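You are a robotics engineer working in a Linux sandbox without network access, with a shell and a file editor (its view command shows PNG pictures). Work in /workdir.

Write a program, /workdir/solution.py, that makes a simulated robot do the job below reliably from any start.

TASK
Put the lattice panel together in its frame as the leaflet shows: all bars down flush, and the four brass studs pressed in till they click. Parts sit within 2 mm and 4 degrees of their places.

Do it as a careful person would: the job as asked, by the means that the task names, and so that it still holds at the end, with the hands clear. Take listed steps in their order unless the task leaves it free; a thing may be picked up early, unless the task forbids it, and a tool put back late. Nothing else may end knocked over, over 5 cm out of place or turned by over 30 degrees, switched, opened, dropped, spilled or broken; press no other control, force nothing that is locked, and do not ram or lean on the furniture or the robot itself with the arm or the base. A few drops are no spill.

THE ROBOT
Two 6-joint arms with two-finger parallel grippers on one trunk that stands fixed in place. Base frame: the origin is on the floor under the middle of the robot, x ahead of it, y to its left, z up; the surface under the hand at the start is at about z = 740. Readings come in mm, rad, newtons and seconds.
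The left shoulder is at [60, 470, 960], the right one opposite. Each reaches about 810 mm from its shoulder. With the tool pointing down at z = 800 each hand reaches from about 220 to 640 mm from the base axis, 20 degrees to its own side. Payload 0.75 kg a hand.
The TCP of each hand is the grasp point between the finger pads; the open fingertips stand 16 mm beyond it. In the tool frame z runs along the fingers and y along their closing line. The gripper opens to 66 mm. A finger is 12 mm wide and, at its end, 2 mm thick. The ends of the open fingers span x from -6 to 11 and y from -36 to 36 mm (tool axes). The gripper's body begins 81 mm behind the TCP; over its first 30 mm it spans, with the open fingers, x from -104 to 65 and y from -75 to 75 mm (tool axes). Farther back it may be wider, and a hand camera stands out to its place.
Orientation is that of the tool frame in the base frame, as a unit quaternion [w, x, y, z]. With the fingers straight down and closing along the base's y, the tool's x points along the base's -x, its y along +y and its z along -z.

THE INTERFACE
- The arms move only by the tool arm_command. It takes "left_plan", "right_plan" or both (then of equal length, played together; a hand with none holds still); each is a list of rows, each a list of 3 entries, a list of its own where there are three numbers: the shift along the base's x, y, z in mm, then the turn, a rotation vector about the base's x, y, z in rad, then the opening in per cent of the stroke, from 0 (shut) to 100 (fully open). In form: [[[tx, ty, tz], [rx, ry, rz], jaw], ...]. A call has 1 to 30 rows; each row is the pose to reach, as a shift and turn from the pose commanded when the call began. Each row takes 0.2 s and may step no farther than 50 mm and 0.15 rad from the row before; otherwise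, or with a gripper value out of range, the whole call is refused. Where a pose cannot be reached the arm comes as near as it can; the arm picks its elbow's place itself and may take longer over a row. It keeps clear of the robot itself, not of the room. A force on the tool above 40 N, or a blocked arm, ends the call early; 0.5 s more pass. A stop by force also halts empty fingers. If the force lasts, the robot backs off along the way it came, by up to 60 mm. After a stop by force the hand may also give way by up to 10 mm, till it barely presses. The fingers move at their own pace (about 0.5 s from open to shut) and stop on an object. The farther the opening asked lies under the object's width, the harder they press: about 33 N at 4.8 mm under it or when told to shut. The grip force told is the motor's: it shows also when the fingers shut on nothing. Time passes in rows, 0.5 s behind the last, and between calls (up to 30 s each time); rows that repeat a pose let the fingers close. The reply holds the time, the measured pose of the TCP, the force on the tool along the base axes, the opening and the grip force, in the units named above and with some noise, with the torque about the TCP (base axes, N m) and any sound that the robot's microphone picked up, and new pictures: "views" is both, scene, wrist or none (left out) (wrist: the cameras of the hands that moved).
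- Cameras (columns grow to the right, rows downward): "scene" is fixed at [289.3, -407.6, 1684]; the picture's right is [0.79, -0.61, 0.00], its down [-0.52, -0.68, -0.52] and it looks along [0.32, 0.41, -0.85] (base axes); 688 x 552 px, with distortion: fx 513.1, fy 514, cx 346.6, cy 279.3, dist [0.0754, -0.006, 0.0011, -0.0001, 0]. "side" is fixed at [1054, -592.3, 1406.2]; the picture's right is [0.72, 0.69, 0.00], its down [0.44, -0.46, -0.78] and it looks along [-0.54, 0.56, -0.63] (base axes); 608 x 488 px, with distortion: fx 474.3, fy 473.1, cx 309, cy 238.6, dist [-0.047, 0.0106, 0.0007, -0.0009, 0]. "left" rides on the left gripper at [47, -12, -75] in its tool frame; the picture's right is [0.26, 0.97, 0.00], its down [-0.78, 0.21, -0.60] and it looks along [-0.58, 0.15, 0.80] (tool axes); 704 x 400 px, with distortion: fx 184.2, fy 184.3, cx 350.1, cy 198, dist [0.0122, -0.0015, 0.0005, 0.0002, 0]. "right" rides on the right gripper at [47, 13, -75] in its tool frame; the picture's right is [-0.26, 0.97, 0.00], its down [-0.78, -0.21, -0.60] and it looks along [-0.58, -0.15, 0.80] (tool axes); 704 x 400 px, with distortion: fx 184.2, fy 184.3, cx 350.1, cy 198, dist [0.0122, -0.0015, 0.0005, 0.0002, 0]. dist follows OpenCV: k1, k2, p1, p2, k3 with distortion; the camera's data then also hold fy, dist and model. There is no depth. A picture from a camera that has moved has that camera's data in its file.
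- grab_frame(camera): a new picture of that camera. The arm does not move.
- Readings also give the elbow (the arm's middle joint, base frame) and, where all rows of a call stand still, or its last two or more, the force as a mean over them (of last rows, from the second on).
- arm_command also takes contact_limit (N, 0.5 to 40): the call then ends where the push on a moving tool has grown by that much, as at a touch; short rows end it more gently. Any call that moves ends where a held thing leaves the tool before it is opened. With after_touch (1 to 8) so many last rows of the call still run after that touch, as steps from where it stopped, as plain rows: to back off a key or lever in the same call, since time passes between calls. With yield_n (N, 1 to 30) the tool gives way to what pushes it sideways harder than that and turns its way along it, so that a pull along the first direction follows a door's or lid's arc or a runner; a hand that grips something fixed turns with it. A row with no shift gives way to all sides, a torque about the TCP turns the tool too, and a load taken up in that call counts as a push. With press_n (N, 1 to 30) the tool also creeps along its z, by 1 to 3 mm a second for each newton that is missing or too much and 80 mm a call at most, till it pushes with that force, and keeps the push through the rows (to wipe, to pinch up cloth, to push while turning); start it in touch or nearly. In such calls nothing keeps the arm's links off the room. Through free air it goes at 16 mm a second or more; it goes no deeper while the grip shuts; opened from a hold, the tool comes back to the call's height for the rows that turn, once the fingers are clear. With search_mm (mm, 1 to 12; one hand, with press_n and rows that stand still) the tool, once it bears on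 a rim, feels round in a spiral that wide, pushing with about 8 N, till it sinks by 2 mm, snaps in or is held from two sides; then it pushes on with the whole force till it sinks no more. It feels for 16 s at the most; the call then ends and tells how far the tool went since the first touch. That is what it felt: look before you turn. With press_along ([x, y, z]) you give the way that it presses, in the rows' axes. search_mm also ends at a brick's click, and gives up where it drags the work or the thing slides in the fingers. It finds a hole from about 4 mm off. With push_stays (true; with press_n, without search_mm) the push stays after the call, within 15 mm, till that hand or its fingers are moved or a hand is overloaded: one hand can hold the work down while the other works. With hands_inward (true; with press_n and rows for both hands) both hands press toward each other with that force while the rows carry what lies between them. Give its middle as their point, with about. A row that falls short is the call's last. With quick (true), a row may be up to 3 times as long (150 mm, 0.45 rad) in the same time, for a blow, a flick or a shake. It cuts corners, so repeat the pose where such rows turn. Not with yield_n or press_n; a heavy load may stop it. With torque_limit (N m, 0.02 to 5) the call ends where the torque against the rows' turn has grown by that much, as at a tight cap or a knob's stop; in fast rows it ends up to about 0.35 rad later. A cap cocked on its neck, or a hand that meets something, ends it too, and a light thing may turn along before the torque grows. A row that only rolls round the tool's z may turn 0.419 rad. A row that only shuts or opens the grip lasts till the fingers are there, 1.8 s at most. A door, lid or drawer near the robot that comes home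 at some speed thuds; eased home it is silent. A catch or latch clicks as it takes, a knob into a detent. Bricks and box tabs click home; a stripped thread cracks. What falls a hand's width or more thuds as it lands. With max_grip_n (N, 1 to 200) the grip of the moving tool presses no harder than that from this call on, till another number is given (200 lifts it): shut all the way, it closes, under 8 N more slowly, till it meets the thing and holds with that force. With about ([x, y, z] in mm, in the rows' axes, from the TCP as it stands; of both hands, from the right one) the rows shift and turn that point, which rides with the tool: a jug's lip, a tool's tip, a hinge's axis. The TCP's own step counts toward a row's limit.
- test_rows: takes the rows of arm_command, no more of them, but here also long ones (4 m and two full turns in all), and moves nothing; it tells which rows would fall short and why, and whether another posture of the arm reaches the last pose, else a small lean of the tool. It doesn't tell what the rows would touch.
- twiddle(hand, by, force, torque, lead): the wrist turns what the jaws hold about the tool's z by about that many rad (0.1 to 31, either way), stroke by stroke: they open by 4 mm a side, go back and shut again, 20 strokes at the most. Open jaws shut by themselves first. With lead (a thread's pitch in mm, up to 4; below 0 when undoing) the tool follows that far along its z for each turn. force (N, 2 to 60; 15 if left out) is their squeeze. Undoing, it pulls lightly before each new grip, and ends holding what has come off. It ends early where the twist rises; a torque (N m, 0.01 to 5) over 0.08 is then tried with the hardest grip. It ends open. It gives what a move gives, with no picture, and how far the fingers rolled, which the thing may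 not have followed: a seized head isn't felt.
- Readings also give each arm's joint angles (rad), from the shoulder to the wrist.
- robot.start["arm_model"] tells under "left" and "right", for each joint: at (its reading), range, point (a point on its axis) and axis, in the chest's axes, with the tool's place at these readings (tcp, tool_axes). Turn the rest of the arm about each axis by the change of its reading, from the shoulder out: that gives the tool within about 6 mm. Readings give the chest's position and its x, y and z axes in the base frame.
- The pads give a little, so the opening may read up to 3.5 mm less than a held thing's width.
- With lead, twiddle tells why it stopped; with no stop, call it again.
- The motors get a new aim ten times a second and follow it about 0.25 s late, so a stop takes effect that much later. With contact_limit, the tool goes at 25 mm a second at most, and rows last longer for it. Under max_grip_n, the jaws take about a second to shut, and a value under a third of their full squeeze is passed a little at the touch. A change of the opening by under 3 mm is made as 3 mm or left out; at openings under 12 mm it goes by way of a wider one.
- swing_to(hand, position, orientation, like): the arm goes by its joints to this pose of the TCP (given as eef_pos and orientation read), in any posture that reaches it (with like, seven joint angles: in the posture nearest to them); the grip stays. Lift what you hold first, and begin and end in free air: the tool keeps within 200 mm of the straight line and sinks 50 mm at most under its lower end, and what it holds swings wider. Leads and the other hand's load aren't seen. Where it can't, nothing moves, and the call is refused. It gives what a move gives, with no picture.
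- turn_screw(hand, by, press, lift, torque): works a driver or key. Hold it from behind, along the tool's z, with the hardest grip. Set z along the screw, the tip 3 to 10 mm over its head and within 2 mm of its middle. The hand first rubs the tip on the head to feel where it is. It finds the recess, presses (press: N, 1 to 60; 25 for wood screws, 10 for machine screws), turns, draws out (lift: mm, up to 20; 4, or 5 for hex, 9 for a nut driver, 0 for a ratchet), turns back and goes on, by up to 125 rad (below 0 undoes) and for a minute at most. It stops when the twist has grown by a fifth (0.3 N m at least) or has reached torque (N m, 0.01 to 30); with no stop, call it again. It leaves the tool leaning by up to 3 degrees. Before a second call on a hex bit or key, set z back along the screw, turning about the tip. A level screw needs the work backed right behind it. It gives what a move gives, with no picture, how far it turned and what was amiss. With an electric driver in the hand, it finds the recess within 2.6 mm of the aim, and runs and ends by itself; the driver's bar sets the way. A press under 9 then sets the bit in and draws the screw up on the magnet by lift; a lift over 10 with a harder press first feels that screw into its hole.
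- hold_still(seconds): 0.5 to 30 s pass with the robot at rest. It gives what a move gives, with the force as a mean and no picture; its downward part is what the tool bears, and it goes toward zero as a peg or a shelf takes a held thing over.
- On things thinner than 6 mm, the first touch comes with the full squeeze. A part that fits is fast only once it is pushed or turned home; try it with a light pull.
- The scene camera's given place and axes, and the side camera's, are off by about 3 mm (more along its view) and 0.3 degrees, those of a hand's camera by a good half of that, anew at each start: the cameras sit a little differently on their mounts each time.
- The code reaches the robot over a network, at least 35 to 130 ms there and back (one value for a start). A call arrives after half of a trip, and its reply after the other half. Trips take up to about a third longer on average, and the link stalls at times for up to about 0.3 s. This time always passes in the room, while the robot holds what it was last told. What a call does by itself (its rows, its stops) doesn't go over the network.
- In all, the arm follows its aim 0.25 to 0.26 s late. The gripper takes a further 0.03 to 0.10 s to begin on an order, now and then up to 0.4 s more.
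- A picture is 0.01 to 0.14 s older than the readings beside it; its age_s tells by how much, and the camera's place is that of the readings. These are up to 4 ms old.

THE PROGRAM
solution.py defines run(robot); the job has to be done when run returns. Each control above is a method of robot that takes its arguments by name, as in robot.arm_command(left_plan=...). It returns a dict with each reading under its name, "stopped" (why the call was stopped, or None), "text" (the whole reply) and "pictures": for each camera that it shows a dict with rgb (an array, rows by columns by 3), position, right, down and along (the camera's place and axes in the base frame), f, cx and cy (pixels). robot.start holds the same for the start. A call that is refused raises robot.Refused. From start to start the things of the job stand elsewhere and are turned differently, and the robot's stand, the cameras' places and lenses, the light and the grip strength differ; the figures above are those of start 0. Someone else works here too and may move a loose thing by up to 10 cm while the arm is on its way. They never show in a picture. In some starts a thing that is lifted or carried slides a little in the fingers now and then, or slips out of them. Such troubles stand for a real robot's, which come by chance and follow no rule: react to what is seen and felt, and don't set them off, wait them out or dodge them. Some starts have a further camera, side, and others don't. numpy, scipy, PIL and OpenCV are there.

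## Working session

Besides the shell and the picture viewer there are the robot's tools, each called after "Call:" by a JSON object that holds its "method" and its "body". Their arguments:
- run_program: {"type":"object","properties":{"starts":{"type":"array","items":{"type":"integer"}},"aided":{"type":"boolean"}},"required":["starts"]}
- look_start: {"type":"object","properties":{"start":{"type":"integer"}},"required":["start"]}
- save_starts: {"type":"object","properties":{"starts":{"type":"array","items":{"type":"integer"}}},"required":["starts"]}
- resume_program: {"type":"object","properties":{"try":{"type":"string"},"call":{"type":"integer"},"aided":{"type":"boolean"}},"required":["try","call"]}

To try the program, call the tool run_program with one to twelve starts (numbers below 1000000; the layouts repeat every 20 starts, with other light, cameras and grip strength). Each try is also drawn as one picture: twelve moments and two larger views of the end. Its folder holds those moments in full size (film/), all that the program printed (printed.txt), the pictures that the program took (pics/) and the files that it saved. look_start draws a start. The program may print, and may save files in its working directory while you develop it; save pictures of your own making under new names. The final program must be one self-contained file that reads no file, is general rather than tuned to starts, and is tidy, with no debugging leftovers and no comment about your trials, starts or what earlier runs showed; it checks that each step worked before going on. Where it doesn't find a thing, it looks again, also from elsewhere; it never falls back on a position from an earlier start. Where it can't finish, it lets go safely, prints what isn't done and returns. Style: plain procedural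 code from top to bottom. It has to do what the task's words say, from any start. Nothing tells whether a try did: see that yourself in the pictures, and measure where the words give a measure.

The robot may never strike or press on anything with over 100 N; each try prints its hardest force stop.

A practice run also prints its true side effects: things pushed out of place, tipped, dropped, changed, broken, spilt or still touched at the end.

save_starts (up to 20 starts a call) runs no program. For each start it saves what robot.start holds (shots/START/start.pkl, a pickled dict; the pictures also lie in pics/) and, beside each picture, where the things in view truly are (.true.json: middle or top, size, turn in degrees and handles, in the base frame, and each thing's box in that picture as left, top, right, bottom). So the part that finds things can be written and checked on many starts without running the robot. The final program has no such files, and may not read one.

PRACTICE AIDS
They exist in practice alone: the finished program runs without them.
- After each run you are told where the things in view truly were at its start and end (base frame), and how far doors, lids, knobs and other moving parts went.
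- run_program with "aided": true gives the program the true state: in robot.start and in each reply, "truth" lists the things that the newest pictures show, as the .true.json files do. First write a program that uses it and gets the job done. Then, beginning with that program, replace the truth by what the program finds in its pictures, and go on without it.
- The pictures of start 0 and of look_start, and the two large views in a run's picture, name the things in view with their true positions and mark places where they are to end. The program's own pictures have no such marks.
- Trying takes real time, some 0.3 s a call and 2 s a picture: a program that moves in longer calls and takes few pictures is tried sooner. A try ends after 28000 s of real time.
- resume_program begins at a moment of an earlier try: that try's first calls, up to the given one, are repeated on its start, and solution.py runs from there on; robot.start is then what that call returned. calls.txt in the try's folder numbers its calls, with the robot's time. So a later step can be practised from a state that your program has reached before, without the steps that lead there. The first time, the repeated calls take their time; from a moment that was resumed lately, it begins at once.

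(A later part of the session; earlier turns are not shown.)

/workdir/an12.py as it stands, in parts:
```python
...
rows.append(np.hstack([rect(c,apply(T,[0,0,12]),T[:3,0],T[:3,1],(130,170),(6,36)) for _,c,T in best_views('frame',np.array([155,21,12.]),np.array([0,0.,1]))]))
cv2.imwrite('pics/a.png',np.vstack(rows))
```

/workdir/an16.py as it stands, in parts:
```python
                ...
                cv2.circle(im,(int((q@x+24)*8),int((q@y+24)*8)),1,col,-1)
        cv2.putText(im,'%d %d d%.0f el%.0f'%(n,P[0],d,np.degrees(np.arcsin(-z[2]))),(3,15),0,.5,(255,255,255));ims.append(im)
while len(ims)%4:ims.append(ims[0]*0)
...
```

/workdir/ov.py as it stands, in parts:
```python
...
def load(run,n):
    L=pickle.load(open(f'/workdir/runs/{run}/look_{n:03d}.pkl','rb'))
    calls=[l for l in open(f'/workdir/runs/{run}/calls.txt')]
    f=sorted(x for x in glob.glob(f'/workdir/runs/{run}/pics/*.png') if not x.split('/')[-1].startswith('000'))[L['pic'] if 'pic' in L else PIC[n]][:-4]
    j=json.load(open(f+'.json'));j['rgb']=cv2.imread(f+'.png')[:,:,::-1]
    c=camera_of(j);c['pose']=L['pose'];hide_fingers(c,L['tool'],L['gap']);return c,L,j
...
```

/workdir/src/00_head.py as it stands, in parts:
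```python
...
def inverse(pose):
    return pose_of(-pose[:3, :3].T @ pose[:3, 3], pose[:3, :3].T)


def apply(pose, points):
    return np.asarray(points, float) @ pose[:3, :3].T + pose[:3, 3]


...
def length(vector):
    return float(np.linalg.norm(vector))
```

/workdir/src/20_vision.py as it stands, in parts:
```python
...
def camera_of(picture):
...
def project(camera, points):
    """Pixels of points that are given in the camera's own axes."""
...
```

```bash
cd /workdir; grep -E "DIPTEST|AGAIN|FAILED|STOPPED|heights|PRESS|END" runs/024_start0/trace.txt | cut -c1-170 | head -110
```

```text
DIPTEST long [511.   47.7] right side k=-2 lean=25 head=-0 sway 0.018 [ 0.5 -0.1] y [0.5 0.1] grip p [-1.1  0.1  1.4] r [ 0.  3. -0.]
DIPTEST long [511.   47.7] right side k=-2 lean=25 head=-0 sway -0.018 [ 0.6 -0.1] y [0.1 0. ] grip p [-1.3  0.   1.6] r [2. 0. 3.]
DIPTEST long [511.   47.7] right side k=-2 lean=25 head=-0 sway 0.018 [ 0.5 -0.5] y [-0.  -0.4] grip p [-1.4 -0.   1.7] r [ 1. -5.  1.]
  heights [1.2 0.1]
DIPTEST long [553.   47.7] right side k=-2 lean=40 head=-0 sway 0.018 [0.1 2.2] y [-0.2 -0.6] grip p [-0.1  0.1  0. ] r [0. 9. 1.]
DIPTEST long [553.   47.7] right side k=-2 lean=40 head=-0 sway -0.018 [ 0.9 -0.2] y [0.4 0.1] grip p [-0.4  0.   0. ] r [-0.  7. -1.]
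DIPTEST long [553.   47.7] right side k=-2 lean=40 head=-0 sway 0.018 [0.9 0.7] y [-0.3  0.3] grip p [-0.5  0.1  0.2] r [-0.  8. -0.]
  heights [-0. -0.]
DIPTEST long [595.   47.8] left tooth k=-1 lean=35 head=90 sway 0.018 [0.1 1.5] y [-0.  0.] grip p [-0.6  0.5 -1. ] r [-3. 13. -1.]
DIPTEST long [595.   47.8] left tooth k=-1 lean=35 head=90 sway -0.018 [0.3 0.3] y [0.2 0.2] grip p [-0.8  0.5 -1. ] r [-6. 44. -1.]
DIPTEST long [595.   47.8] left tooth k=-1 lean=35 head=90 sway 0.018 [2.  2.8] y [0.1 0.3] grip p [-0.8  0.5 -0.9] r [-10.  45.  -4.]
  heights [0.2 0.1]
DIPTEST long [637.   47.9] left tooth k=-2 lean=40 head=90 sway 0.018 [0.1 0.1] y [ 0.1 -0.1] grip p [-0.8  0.4 -0.3] r [-1. 16.  0.]
DIPTEST long [637.   47.9] left tooth k=-2 lean=40 head=90 sway -0.018 [0.3 0.4] y [0.2 0.4] grip p [-0.8  0.4 -0.4] r [-1. 24. -0.]
DIPTEST long [637.   47.9] left tooth k=-2 lean=40 head=90 sway 0.018 [1.9 0.5] y [-0.1  0.4] grip p [-0.8  0.4 -0.3] r [ 0. 26. -2.]
  heights [ 0.5 -0. ]
DIPTEST short [574.   26.8] left side k=2 lean=25 head=180 sway 0.018 [-1.7 -0.4] y [-1.2  0.1] grip p [ 0.3 -0.1 -1.1] r [-1. -6. -2.]
DIPTEST short [574.   26.8] left side k=2 lean=25 head=180 sway -0.018 [1.3 0.2] y [-0.8  0. ] grip p [ 0.4 -0.  -1. ] r [-1. -1. -1.]
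DIPTEST short [574.   26.8] left side k=2 lean=25 head=180 sway 0.018 [-1.1  0.4] y [-1.   0.1] grip p [ 0.3 -0.  -1. ] r [-0. -6. -0.]
  heights [ 0.3 -0.2]
DIPTEST short [574.   68.8] left side k=2 lean=10 head=180 sway 0.018 [-2.2 -0.3] y [-0.8 -0. ] grip p [ 0.5  0.1 -0.7] r [-0. -1. -3.]
DIPTEST short [574.   68.8] left side k=2 lean=10 head=180 sway -0.018 [0.5 2.9] y [-1.1  0.1] grip p [ 0.4  0.2 -0.4] r [  0. -12.  -0.]
DIPTEST short [574.   68.8] left side k=2 lean=10 head=180 sway 0.018 [5.8 1.8] y [-0.4  0.2] grip p [ 0.4  0.2 -0.2] r [ 0.  6. -1.]
  heights [-0.1 -0.4]
DIPTEST short [573.9 110.8] left side k=2 lean=10 head=180 sway 0.018 [0.7 0.6] y [-0.3 -0.1] grip p [ 0.7  0.1 -0.1] r [-1.  1. -4.]
DIPTEST short [573.9 110.8] left side k=2 lean=10 head=180 sway -0.018 [-0.5 -0.3] y [-0.6 -0. ] grip p [ 0.8  0.1 -0.2] r [-1.  3. -5.]
DIPTEST short [573.9 110.8] left side k=2 lean=10 head=180 sway 0.018 [-0.8 -0.8] y [-0.9  0. ] grip p [ 0.7  0.  -0.5] r [-0.  3. -2.]
  heights [-0.2  0. ]
DIPTEST short [573.8 152.8] left side k=2 lean=10 head=180 sway 0.018 [-0.3  0. ] y [-0.1  0.3] grip p [-0.2  0.2  0.1] r [-0. -4. -4.]
DIPTEST short [573.8 152.8] left side k=2 lean=10 head=180 sway -0.018 [ 0.1 -0.9] y [-0.5 -0.3] grip p [ 0.   0.1 -0.5] r [-1.  0. -4.]
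DIPTEST short [573.8 152.8] left side k=2 lean=10 head=180 sway 0.018 [-1.2 -0.9] y [-1.3  0.1] grip p [ 0.1  0.1 -0.6] r [-0. -3. -2.]
  heights [-0.4  0.9]
DIPTEST short [574.1 -15.2] right side k=2 lean=25 head=180 sway 0.018 [0.9 0. ] y [0.5 0.1] grip p [ 1.2 -0.2 -0.2] r [ 0.  8. -0.]
DIPTEST short [574.1 -15.2] right side k=2 lean=25 head=180 sway -0.018 [-0.2  0.3] y [1.7 0.6] grip p [ 1.1 -0.2 -0.7] r [ 0.  8. -0.]
DIPTEST short [574.1 -15.2] right side k=2 lean=25 head=180 sway 0.018 [6.  1.3] y [1.3 0.7] grip p [ 1.3 -0.2 -1. ] r [-0. 31.  0.]
  heights [ 0.4 -0.3]
DIPTEST short [574.2 -57.2] right side k=-2 lean=10 head=-0 sway 0.018 [-0.7 -1.1] y [-0.3 -1. ] grip p [ 0.2 -0.3 -0.4] r [-1. 12. -1.]
DIPTEST short [574.2 -57.2] right side k=-2 lean=10 head=-0 sway -0.018 [0.4 0.6] y [-0.5 -1.1] grip p [ 0.1 -0.3 -0.6] r [-1. 12. -1.]
DIPTEST short [574.2 -57.2] right side k=-2 lean=10 head=-0 sway 0.018 [0.3 1.8] y [-0. -1.] grip p [ 0.1 -0.3 -0.4] r [-1. 16. -1.]
  heights [ 0.1 -0.9]
END call 620 t 1170 cpu 69
```

```bash
cd /workdir; cp -r src bak/src_024; ls runs/022_start3/look_* | awk -F_ '{print $NF}' | tr -d '.pkl' | awk '$1>755 && $1<800' | tr '\n' ' '; sed -n '/TAKE call 758/,/TAKE call 792/p' runs/022_start3/trace.txt | cut -c1-200; ls runs/022_start3/pics | wc -l; ls runs/022_start3/pics | sed -n '330,360p' | tr '\n' ' '; sed -n '763,772p' runs/022_start3/calls.txt | cut -c1-250
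```

```text
760 773 775 777 779 781 784 786 788 790 792 794 TAKE call 758 t 1133 stud [ 460.  -107.7  766. ] left tooth k=0 lean=40 head=-100 strain 2.0
  look 760 l m0.86/1284 shift 0.5 1 | m0.97/34 x -0.1 y [1.2 1.2] z [0. 0.] F [ 0.   0.1 -1. ]
  settle 0 True [ 2.8  0.2 -1.4  2.8  0.2 -1.4]
  settle 0 True [ 1.  -0.7 -0.3  1.  -0.7 -0.3]
   STOPPED call 765 stopped in row 4 (left hand): the held thing left the tool; the commanded pose is now the measured one
  MOVE FAILED
  took False 0.0 
SET ASIDE
  FORGET st(459,-105,45)
  look 773 l m0.73/881 shift 0.4 1 F [ 1.1 -1.8 -0.8]
  look 775 l m0.72/1854 shift 0.5 2 F [-0.8  0.9 -1.1]
  look 777 l m0.78/1381 shift 0.1 2 F [-0.9  1.   0.4]
  look 779 l m0.76/1249 shift 0.4 2 F [-1.7  0.7  0.7]
  look 781 l m0.80/563 shift 0.3 1 F [ 2.7 -4.2 -0.6]
  look 784 r m0.75/1019 shift 0.7 2 F [-6.2 -6.3 -2.4]
  look 786 r m0.72/1691 shift 0.7 1 F [ 3.6  2.4 -0.4]
  look 788 r m0.83/1668 shift 0.5 2 F [ 3.6  1.8 -1. ]
  look 790 r m0.78/1400 shift 0.3 2 F [-1.9 -0.9 -0.7]
  look 792 r m0.82/566 shift 0.4 2 F [0.8 1.4 0.3]
SURVEY call 769 - 792 missing [0, 0, 1] gone  new 
TAKE call 792 t 1197 stud [ 614.2 -374.5  758. ] right side k=0 lean=15 head=-0 strain 3.0
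612
182_left.png 194_left.json 194_left.png 211_left.json 211_left.png 223_left.json 223_left.png 232_left.json 232_left.png 237_left.json 237_left.png 245_scene.json 245_scene.png 247_left.json 247_left.png 257_left.json 257_left.png 263_left.json 263_left.png 277_left.json 277_left.png 295_left.json 295_left.png 300_left.json 300_left.png 302_left.json 302_left.png 313_left.json 313_left.png 315_scene.json 315_scene.png 763 1144.7 s arm_command
764 1146.0 s arm_command
765 1147.5 s arm_command
766 1148.2 s swing_to
767 1149.4 s arm_command
768 1150.8 s arm_command
769 1152.1 s arm_command
770 1157.5 s arm_command
771 1157.6 s grab_frame
772 1161.2 s arm_command
```

```bash
cd /workdir; cat > an26.py <<'EOF'
import sys
sys.argv=['x','r','o','1','1','-'];__name__='x'
exec(open('ov.py').read())
ims=[]
for n in (773,775,777,781,784,786,788,792):
    c,K,j=load('022_start3',n)
    p=project(c,apply(inverse(c['pose']),[392,-89.5,750]));d=length(c['pose'][:3,3]-[392,-89.5,750])
    im=cv2.getRectSubPix(j['rgb'][:,:,::-1].copy(),(60,60),tuple(map(float,p)));im=cv2.resize(im,None,fx=5,fy=5,interpolation=cv2.INTER_CUBIC)
    cv2.putText(im,'%d d%.0f'%(n,d),(4,16),0,.55,(0,255,255),1);ims.append(im)
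fs=sorted(glob.glob('runs/022_start3/pics/*scene.png'));j=json.load(open(fs[-1][:-4]+'.json'));j['rgb']=cv2.imread(fs[-1])[:,:,::-1];c=camera_of(j)
for P in ([392,-89.5,750],[459,198,772]):
    p=project(c,apply(inverse(c['pose']),P));im=cv2.getRectSubPix(j['rgb'][:,:,::-1].copy(),(30,30),tuple(map(float,p)));ims.append(cv2.resize(im,None,fx=10,fy=10,interpolation=cv2.INTER_CUBIC))
cv2.imwrite('pics/a.png',np.vstack([np.hstack(ims[:5]),np.hstack(ims[5:])]))
EOF
python3 an26.py
```

```text
(no output)
```

View /workdir/pics/a.png

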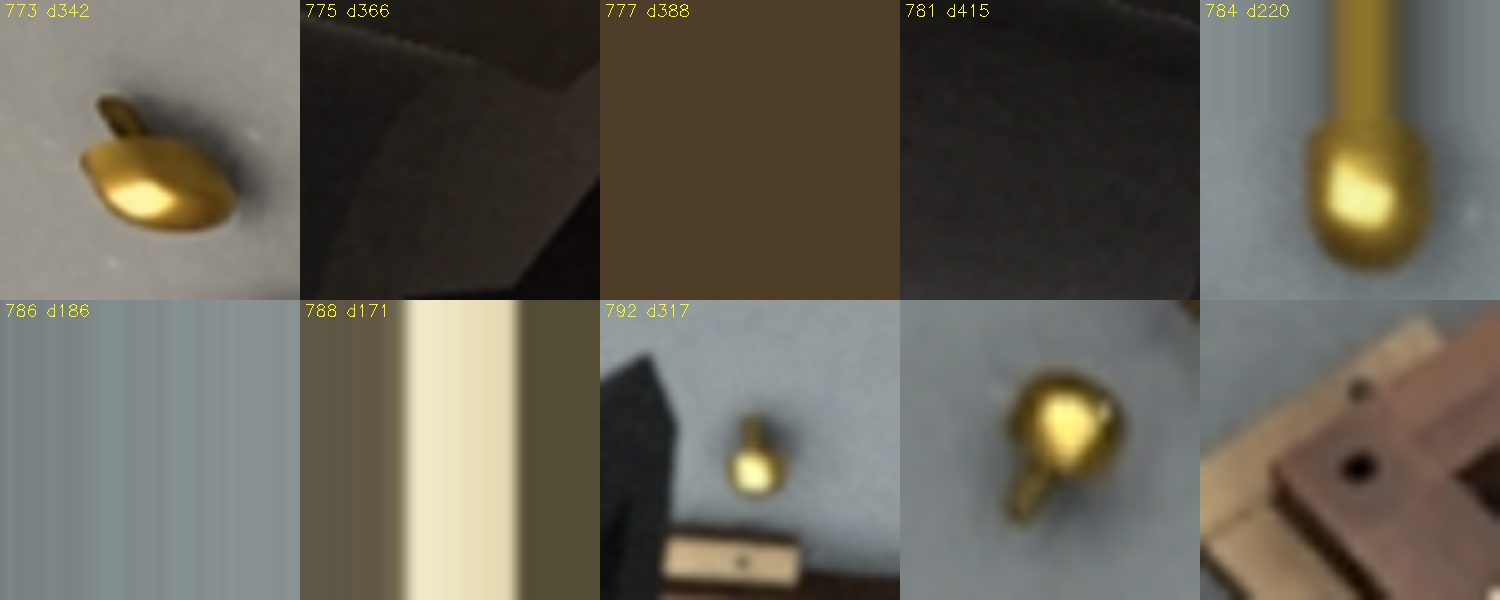

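```bash
cd /workdir; wc -l src/*.py; cat src/00_head.py src/10_shapes.py src/20_vision.py
```

```text
   67 src/00_head.py
  103 src/10_shapes.py
  224 src/20_vision.py
  206 src/30_arms.py
   88 src/40_look.py
  186 src/50_plan.py
  135 src/55_find.py
  163 src/60_bars.py
   96 src/70_studs.py
   92 src/80_main.py
 1360 total
"""Assemble the lattice panel: long bars, short bars, then the four studs.

Lengths are in mm, angles in rad unless a name or comment says degrees. A pose is
a 4 x 4 matrix in the base frame.
"""
from contextlib import suppress
from itertools import product

import cv2
import numpy as np
from scipy.spatial import ConvexHull
from scipy.spatial.transform import Rotation

HANDS = ("left", "right")
X, Y, UP = np.eye(3)


# ---------------------------------------------------------------- poses

def turn(vector):
    return Rotation.from_rotvec(vector).as_matrix()


def turn_vector(matrix):
    return Rotation.from_matrix(matrix).as_rotvec()


def pose_of(position, axes=np.eye(3)):
    pose = np.eye(4)
    pose[:3, :3], pose[:3, 3] = axes, position
    return pose


def flat_pose(x, y, z, yaw):
    return pose_of([x, y, z], turn(UP * yaw))


def inverse(pose):
    return pose_of(-pose[:3, :3].T @ pose[:3, 3], pose[:3, :3].T)


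def apply(pose, points):
    return np.asarray(points, float) @ pose[:3, :3].T + pose[:3, 3]


def nudged(pose, step):
    """The pose shifted by step[:3] and turned about its own origin by step[3:]."""
    return pose_of(pose[:3, 3] + step[:3], turn(step[3:]) @ pose[:3, :3])


def raised(pose, height):
    return pose_of(pose[:3, 3] + UP * height, pose[:3, :3])


def difference(goal, pose):
    """The step that nudges pose onto goal."""
    return np.r_[goal[:3, 3] - pose[:3, 3], turn_vector(goal[:3, :3] @ pose[:3, :3].T)]


def yaw_of(pose):
    return np.arctan2(pose[1, 0], pose[0, 0])


def length(vector):
    return float(np.linalg.norm(vector))


# ---------------------------------------------------------------- the parts

TABLE_Z = 740.0
PITCH = 42.0                    # from one bar of the lattice to the next
HEIGHT, WIDTH = 24.0, 14.0      # section of a bar
NOTCH, CHAMFER = 14.4, 1.5
RAIL, TENON = 26.0, 12.0
LONG_PLACES = PITCH * (np.arange(4) - 1.5)
SHORT_PLACES = PITCH * (np.arange(6) - 2.5)
INNER = np.array([140.0, 98.0])     # half the frame's opening
HEAD_RADIUS, HEAD_HEIGHT, PIN_RADIUS, PIN_LENGTH = 10.3, 14.0, 3.0, 14.0
PROUD = 2.0                     # how high a stud stands in its hole before it is pressed
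HOLDER_HEIGHT, HOLDER_PLACES = 18.0, 52.0 * (np.arange(4) - 1.5)

# Brightness of an upturned face against the table's, and how far the colour leans to red.
LOOKS = {"table": (1.0, 0.0), "frame": (0.8, 0.3), "teak": (1.0, 0.38), "ash": (1.7, 0.2),
         "brass": (1.0, 0.65), "pine": (1.2, 0.3)}


def block(xs, ys, zs):
    return np.array([[x, y, z] for x in xs for y in ys for z in zs], float)


def tooth(x0, x1, ys, root, tip, chamfers=(CHAMFER, CHAMFER)):
    """A block between two notches; the edges of its tip that face them are chamfered."""
    back = np.sign(root - tip)
    outline = [(x0, root), (x1, root), (x0, tip + back * chamfers[0]), (x0 + chamfers[0], tip),
               (x1, tip + back * chamfers[1]), (x1 - chamfers[1], tip)]
    return np.array([[x, y, z] for x, z in outline for y in ys], float)


def teeth(places, end, ys, root, tip, end_chamfer=0.0):
    starts, stops = np.r_[-end, places + NOTCH / 2], np.r_[places - NOTCH / 2, end]
    return [tooth(a, b, ys, root, tip, (end_chamfer if a == -end else CHAMFER, end_chamfer if b == end else CHAMFER))
            for a, b in zip(starts, stops)]


def lathe(outline, sides=20):
    angles = np.arange(sides) * 2 * np.pi / sides
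    return np.array([[r * np.cos(a), r * np.sin(a), z] for r, z in outline for a in angles])


def shape_of(pieces, look, spacing=1.5):
    """A union of convex pieces: their planes for ray casting, and points along their edges."""
    planes, edges = [], []
    for corners in pieces:
        hull = ConvexHull(corners)
        planes.append(np.unique(hull.equations.round(6), axis=0))
        for i, neighbours in enumerate(hull.neighbors):
            for k, j in enumerate(neighbours):
                n, m = hull.equations[i, :3], hull.equations[j, :3]
                if i < j and n @ m < 0.9999:
                    a, b = corners[np.delete(hull.simplices[i], k)]
                    count = max(1, int(length(b - a) / spacing))
                    edges += [np.r_[a + (b - a) * (s + 0.5) / count, (b - a) / length(b - a), n, m, length(b - a) / count]
                              for s in range(count)]
    most = max(len(p) for p in planes)
    edges = np.array(edges)
    return {"planes": np.array([np.resize(p, (most, 4)) for p in planes]), "look": look,
            "low": np.array([p.min(0) for p in pieces]), "high": np.array([p.max(0) for p in pieces]),
            "points": edges[:, :3], "tangents": edges[:, 3:6], "faces": edges[:, 6:12].reshape(-1, 2, 3),
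            "spans": edges[:, 12], "lottery": np.arange(len(edges)) * 0.618034 % 1}


def frame_shape():
    """The frame's x runs along the long bars; its origin is at half its height."""
    pieces, h = [], HEIGHT / 2
    for axis, places in ((0, SHORT_PLACES), (1, LONG_PLACES)):
        along, out = INNER[axis], INNER[1 - axis]
        ends = (-along - RAIL * (axis == 0), along + RAIL * (axis == 0))
        rail = [block(ends, (out + TENON + 0.3, out + RAIL), (-h, h)), block(ends, (out, out + TENON + 0.3), (-h, 0))]
        rail += teeth(places, ends[1], (out, out + TENON + 0.3), 0, h)
        for side in (1, -1):
            pieces += [(p * [1, side, 1])[:, [axis, 1 - axis, 2]] for p in rail]
    return shape_of(pieces, "frame")


def long_bar_shape():
    ys, h = (-WIDTH / 2, WIDTH / 2), HEIGHT / 2
    return shape_of([tooth(0.3 - INNER[0], INNER[0] - 0.3, ys, 0, -h)] + teeth(SHORT_PLACES, INNER[0] + TENON, ys, 0, h), "teak")


def short_bar_shape():
    ys, h, end = (-WIDTH / 2, WIDTH / 2), HEIGHT / 2, INNER[1] + TENON
    return shape_of([block((-end, end), ys, (0, h))] + teeth(LONG_PLACES, INNER[1] - 0.3, ys, 0, -h, CHAMFER), "ash")


def stud_shape():
    """The stud's origin is the middle of its head's underside."""
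    head = lathe([(HEAD_RADIUS, 0)] + [(HEAD_RADIUS * r, HEAD_HEIGHT - 4.5 * r * r) for r in (1, 0.7, 0.25)])
    pin = lathe([(PIN_RADIUS, 0), (PIN_RADIUS, 2 - PIN_LENGTH), (PIN_RADIUS - 1, -PIN_LENGTH)])
    return shape_of([head, pin], "brass", 0.8)


SHAPES = {"frame": frame_shape(), "long": long_bar_shape(), "short": short_bar_shape(), "stud": stud_shape(),
          "holder": shape_of([block((-100, 100), (-18, 18), (-HOLDER_HEIGHT, 0))], "pine")}

# One shut finger in the tool's axes: blade, knuckle and root.
FINGER = [np.vstack([block((-4, 7), (0, 2), (17,)), block((-23, 22), (6, 26), (-52,))]),
          lathe([(12, 6), (12, 26)], 12)[:, [0, 2, 1]] + [15, 0, -47],
          block((-22, 20), (6, 25), (-50, -68, -81))]


# ---------------------------------------------------------------- cameras and model fitting

def camera_of(picture):
    axes = np.array([picture["right"], picture["down"], picture["along"]], float).T
    rgb = cv2.GaussianBlur(picture["rgb"].astype(np.float32), (0, 0), 0.6)
    total = rgb.sum(2)
    grey = (np.ptp(rgb, axis=2) < 0.12 * total) & (total > 0.6 * np.percentile(total, 60)) & (rgb.max(2) < 245)
    table = np.median(rgb[grey], axis=0) if grey.sum() > 500 else np.full(3, 130.0)
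    return {"pose": pose_of(picture["position"], Rotation.from_matrix(axes).as_matrix()),
            "focal": np.array([picture["f"], picture.get("fy", picture["f"])]),
            "centre": np.array([picture["cx"], picture["cy"]]), "dist": picture.get("dist", np.zeros(5)),
            "image": (rgb / table).astype(np.float32), "glare": 235 / table, "hidden": np.zeros(rgb.shape[:2], bool)}


def project(camera, points):
    """Pixels of points that are given in the camera's own axes."""
    depth = np.maximum(points[..., 2], 1e-3)
    x, y = np.clip(points[..., 0] / depth, -2.6, 2.6), np.clip(points[..., 1] / depth, -2.6, 2.6)
    k1, k2, p1, p2, k3 = camera["dist"]
    r2 = x * x + y * y
    radial = 1 + r2 * (k1 + r2 * (k2 + r2 * k3))
    u = x * radial + 2 * p1 * x * y + p2 * (r2 + 2 * x * x)
    v = y * radial + p1 * (r2 + 2 * y * y) + 2 * p2 * x * y
    return np.stack([u, v], -1) * camera["focal"] + camera["centre"]


def in_view(camera, pixels):
    rows, columns = camera["hidden"].shape
    u, v = pixels[..., 0].round().astype(int), pixels[..., 1].round().astype(int)
    inside = (u > 2) & (u < columns - 3) & (v > 2) & (v < rows - 3)
    return inside & ~camera["hidden"][v.clip(0, rows - 1), u.clip(0, columns - 1)]


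def hide(camera, points, margin):
    """Mark the outline of a convex thing as hiding what lies behind it."""
    points = apply(inverse(camera["pose"]), points)
    points = points[points[:, 2] > 3]
    if len(points) > 2:
        mask = np.zeros(camera["hidden"].shape, np.uint8)
        outline = cv2.convexHull(project(camera, points).round().astype(np.int32))
        cv2.fillConvexPoly(mask, outline, 1)
        cv2.polylines(mask, [outline], True, 1, 2 * margin)
        camera["hidden"] |= mask > 0


def hide_fingers(camera, tool, opening):
    for piece in FINGER:
        for side in (1, -1):
            hide(camera, apply(tool, (piece + [0, opening / 2, 0]) * [1, side, 1]), 4)


def sample(image, pixels):
    pixels = pixels.astype(np.float32)
    return cv2.remap(image, pixels[..., 0], pixels[..., 1], cv2.INTER_LINEAR, borderMode=cv2.BORDER_REPLICATE)


def tone(rgb):
    """Log brightness and (weighted) redness of colours that are relative to the table's."""
    redness = (rgb[..., 0] - rgb[..., 2]) / (rgb[..., 0] + rgb[..., 2] + 0.08)
    return np.stack([np.log(rgb.mean(-1) + 0.04), 2.5 * redness], -1)


def cast(origin, rays, things):
    """For each ray: how far it gets, the thing it meets (-1: the table) and that face's normal."""
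    far = np.where(rays[:, 2] < -1e-6, (TABLE_Z - origin[2]) / np.minimum(rays[:, 2], -1e-6), 1e6)
    met, normals = np.full(len(rays), -1), np.tile(UP, (len(rays), 1))
    for index, thing in enumerate(things):
        shape, axes = SHAPES[thing["kind"]], thing["pose"][:3, :3]
        start, way = apply(inverse(thing["pose"]), origin), rays @ axes + 1e-9
        a, b = (shape["low"].min(0) - start) / way, (shape["high"].max(0) - start) / way
        near = np.flatnonzero(np.minimum(a, b).max(1).clip(0) < np.maximum(a, b).min(1))
        a, b = (shape["low"] - start) / way[near, None], (shape["high"] - start) / way[near, None]
        ray, piece = np.nonzero(np.minimum(a, b).max(2).clip(0) < np.maximum(a, b).min(2))
        ray, planes = near[ray], shape["planes"][piece]
        slope = np.einsum("nkj,nj->nk", planes[..., :3], way[ray]) + 1e-12
        crossing = -(planes[..., :3] @ start + planes[..., 3]) / slope
        entries = np.where(slope < 0, crossing, -np.inf)
        entry = entries.max(1)
        hit = np.flatnonzero((entry > 0) & (entry < np.where(slope > 0, crossing, np.inf).min(1)) & (entry < far[ray]))
        hit = hit[np.argsort(-entry[hit])]
        far[ray[hit]], met[ray[hit]] = entry[hit], index
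        normals[ray[hit]] = planes[hit, entries[hit].argmax(1), :3] @ axes.T
    return far, met, normals


def expected_tone(things, met, normals):
    looks = np.array([LOOKS[SHAPES[t["kind"]]["look"]] for t in things] + [LOOKS["table"]])[met]
    shade = np.where(looks[:, 1] > 0.6, 0.9, 0.42 + 0.58 * normals[:, 2].clip(0) ** 1.5)
    return np.stack([np.log(looks[:, 0] * shade + 0.04), 2.5 * looks[:, 1]], -1)


def edge_points(camera, things, gap=4.0):
    """Points on the edges that the camera should see, with the change of tone across each."""
    eye, to_camera = camera["pose"][:3, 3], inverse(camera["pose"])
    found = [np.zeros((0, 9))]
    for index, thing in enumerate(things):
        if thing.get("unsure") or thing.get("backdrop"):
            continue
        shape, placed = SHAPES[thing["kind"]], to_camera @ thing["pose"]
        points = apply(placed, shape["points"])
        facing = np.einsum("nkj,nj->nk", shape["faces"] @ placed[:3, :3].T, points) < 0
        crease = (shape["faces"][:, 0] * shape["faces"][:, 1]).sum(1) < 0.8
        keep = np.flatnonzero((points[:, 2] > 12) & ((facing[:, 0] != facing[:, 1]) | (facing[:, 0] & crease)))
        pixels = project(camera, points[keep])
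        along = project(camera, points[keep] + 0.1 * shape["tangents"][keep] @ placed[:3, :3].T) - pixels
        size = np.linalg.norm(along, axis=1) + 1e-9
        ok = in_view(camera, pixels) & (shape["lottery"][keep] * gap < 10 * size * shape["spans"][keep])
        found.append(np.c_[np.full(len(keep), index), shape["points"][keep], points[keep], along[:, ::-1] * [-1, 1] / size[:, None]][ok])
    found = np.vstack(found)
    owner, points, across = found[:, 0].astype(int), found[:, 4:7], found[:, 7:9]
    aside = np.c_[across / camera["focal"], np.zeros(len(found))] * points[:, 2:]
    rays = np.vstack([points, points - aside, points + aside]) @ camera["pose"][:3, :3].T
    far, met, normals = cast(eye, rays, things)
    tones = expected_tone(things, met, normals).reshape(3, -1, 2)
    step, met = tones[2] - tones[1], met.reshape(3, -1)
    unsure = np.array([bool(t.get("unsure")) for t in things] + [False])
    ok = (far[:len(found)] > 1 - 0.4 / np.linalg.norm(points, axis=1)) & (np.linalg.norm(step, axis=1) > 0.25)
    ok &= ((met[1] == owner) | (met[2] == owner)) & ~unsure[met[1]] & ~unsure[met[2]]
    return {"owner": owner[ok], "local": found[ok, 1:4], "across": across[ok], "step": step[ok], "tones": tones[1:, ok]}


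def edge_profiles(camera, edges, pixels, reach):
    """How well each pixel across each edge point looks like that edge, and where its steepest spot is."""
    offsets = np.arange(-reach - 3, reach + 4)
    across = edges["across"][:, None]
    line = pixels[:, None] + offsets[None, :, None] * across
    rgb = sum(sample(camera["image"], line + k * across[..., ::-1] * [-1, 1]) for k in (-1, 0, 1)) / 3
    slope = np.linalg.norm(rgb[:, 2:] - rgb[:, :-2], axis=2)
    before, here, after = slope[:, 1:-3], slope[:, 2:-2], slope[:, 3:-1]
    tones = tone(rgb)
    change = (tones[:, 5:-1] + tones[:, 4:-2] - tones[:, 2:-4] - tones[:, 1:-5]) / 2
    size = np.linalg.norm(change, axis=2) + 1e-6
    wanted = np.linalg.norm(edges["step"], axis=1)[:, None]
    agreement = np.einsum("nsj,nj->ns", change, edges["step"]) / size / wanted
    score = ((agreement - 0.3) / 0.5).clip(0, 1) * (size / (0.45 * wanted)).clip(0, 1) ** 2
    score *= (here >= before) & (here > after) & in_view(camera, line[:, 3:-3])
    exact = offsets[3:-3] + 0.5 * (after - before) / np.maximum(2 * here - before - after, 1e-6)
    return score, exact


def edge_pixels(camera, things, edges):
    poses = np.array([t["pose"] for t in things])[edges["owner"]]
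    arms = np.einsum("nij,nj->ni", poses[:, :3, :3], edges["local"])
    points = apply(inverse(camera["pose"]), arms + poses[:, :3, 3])
    return project(camera, points), points, arms


def fit(camera, things, spread, reaches=(14, 10, 7, 5, 3, 2, 2)):
    """Move the camera and the things till their edges lie on the picture's.

    spread is a 6 x k matrix whose columns are the likely errors of the camera's pose; a thing's own
    "spread" is the same for it, and a thing that is "held" rides with the camera. Each thing gets
    "seen" (edge points in view) and "match" (the share of them that the picture bears out).
    """
    movers = [camera] + things
    bases = [spread] + [t.get("spread", np.zeros((6, 0))) for t in things]
    first = np.cumsum([0] + [b.shape[1] for b in bases])
    held = np.array([bool(t.get("held")) for t in things])
    state, stiffness = np.zeros(first[-1]), np.eye(first[-1])
    for reach in reaches:
        edges = edge_points(camera, things, 4.0 if reach < 6 else 7.0)
        owner = edges["owner"]
        if len(owner) == 0:
            break
        start = edge_pixels(camera, things, edges)[0]
        score, exact = edge_profiles(camera, edges, start, reach + 1)
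        for width in np.array([0.7, 0.5, 0.35, 0.3]) * reach:
            pixels, points, arms = edge_pixels(camera, things, edges)
            misses = exact - ((pixels - start) * edges["across"]).sum(1)[:, None]
            weights = score * np.exp(-0.5 * (misses / width) ** 2)
            rows, best = np.arange(len(owner)), weights.argmax(1)
            miss, weight = misses[rows, best], weights[rows, best] / (2.0 * width) ** 2
            pull = edges["across"] * camera["focal"] / points[:, 2:]
            pull = np.c_[pull, -(pull * points[:, :2]).sum(1) / points[:, 2]] @ camera["pose"][:3, :3].T
            rays = points @ camera["pose"][:3, :3].T
            jacobian = np.zeros((len(owner), first[-1]))
            jacobian[:, :first[1]] = -(np.c_[pull, np.cross(rays, pull)] * ~held[owner, None]) @ spread
            for index in range(len(things)):
                mine = owner == index
                jacobian[mine, first[index + 1]:first[index + 2]] = np.c_[pull[mine], np.cross(arms[mine], pull[mine])] @ bases[index + 1]
            stiffness = jacobian.T @ (jacobian * weight[:, None]) + np.eye(first[-1])
            change = np.linalg.solve(stiffness, jacobian.T @ (weight * miss) - state)
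            state += change
            before = inverse(camera["pose"])
            for mover, basis, a, b in zip(movers, bases, first, first[1:]):
                if mover.get("held"):
                    mover["pose"] = camera["pose"] @ before @ mover["pose"]
                mover["pose"] = nudged(mover["pose"], basis @ change[a:b])
    covariance = np.linalg.inv(stiffness)
    good = np.zeros(0, bool) if len(owner) == 0 else (np.abs(miss) < 1.0) & (score[rows, best] > 0.3)
    for index, (mover, basis, a, b) in enumerate(zip(movers, bases, first, first[1:])):
        mine = (owner == index - 1) if index else np.ones(len(owner), bool)
        mover["seen"], mover["match"] = int(mine.sum()), good[mine].sum() / max(mine.sum(), 1)
        mover["doubt"] = basis @ covariance[a:b, a:b] @ basis.T


def best_steps(camera, things, mover, spread, count=3):
    """Nudges of the camera or of one thing, out of many within the spread, that suit the picture best."""
    edges = edge_points(camera, things, 6.0)
    mine = np.flatnonzero([mover is things[i] or (mover is camera and not things[i].get("held")) for i in edges["owner"]])
    if len(mine) < 8:
        return [np.zeros(6)]
    edges = {key: edges[key][mine[::1 + len(mine) // 260]] for key in ("owner", "local", "across", "step")}
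    _, points, arms = edge_pixels(camera, things, edges)
    axes, dice = camera["pose"][:3, :3], np.random.default_rng(0)
    levers = points @ axes.T if mover is camera else arms
    tones, wanted = tone(camera["image"]), edges["step"] / (edges["step"] ** 2).sum(1)[:, None]
    tries = dice.normal(size=(2400, spread.shape[1]))
    for blur, scatter in ((2.5, 0.3), (2.0, 0.15), (1.3, 0.07), (1.0, 0.0)):
        steps = tries @ spread.T * (-1 if mover is camera else 1)
        moved = points + (steps[:, None, :3] + np.cross(steps[:, None, 3:], levers)) @ axes
        pixels, soft = project(camera, moved), cv2.GaussianBlur(tones, (0, 0), blur)
        change = sample(soft, pixels + 1.3 * blur * edges["across"]) - sample(soft, pixels - 1.3 * blur * edges["across"])
        scores = np.where(in_view(camera, pixels), (change * wanted).sum(2).clip(-0.2, 0.6), 0.1).mean(1)
        tries = tries[np.argsort(0.002 * (tries ** 2).sum(1) - scores)]
        if scatter:
            tries = np.repeat(tries[:50], 20, axis=0) + scatter * dice.normal(size=(1000, spread.shape[1]))
    chosen = [tries[0]]
    for candidate in tries[:500]:
        if len(chosen) < count and min(length(candidate - c) for c in chosen) > 0.8:
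            chosen.append(candidate)
    return [spread @ c for c in chosen]
```

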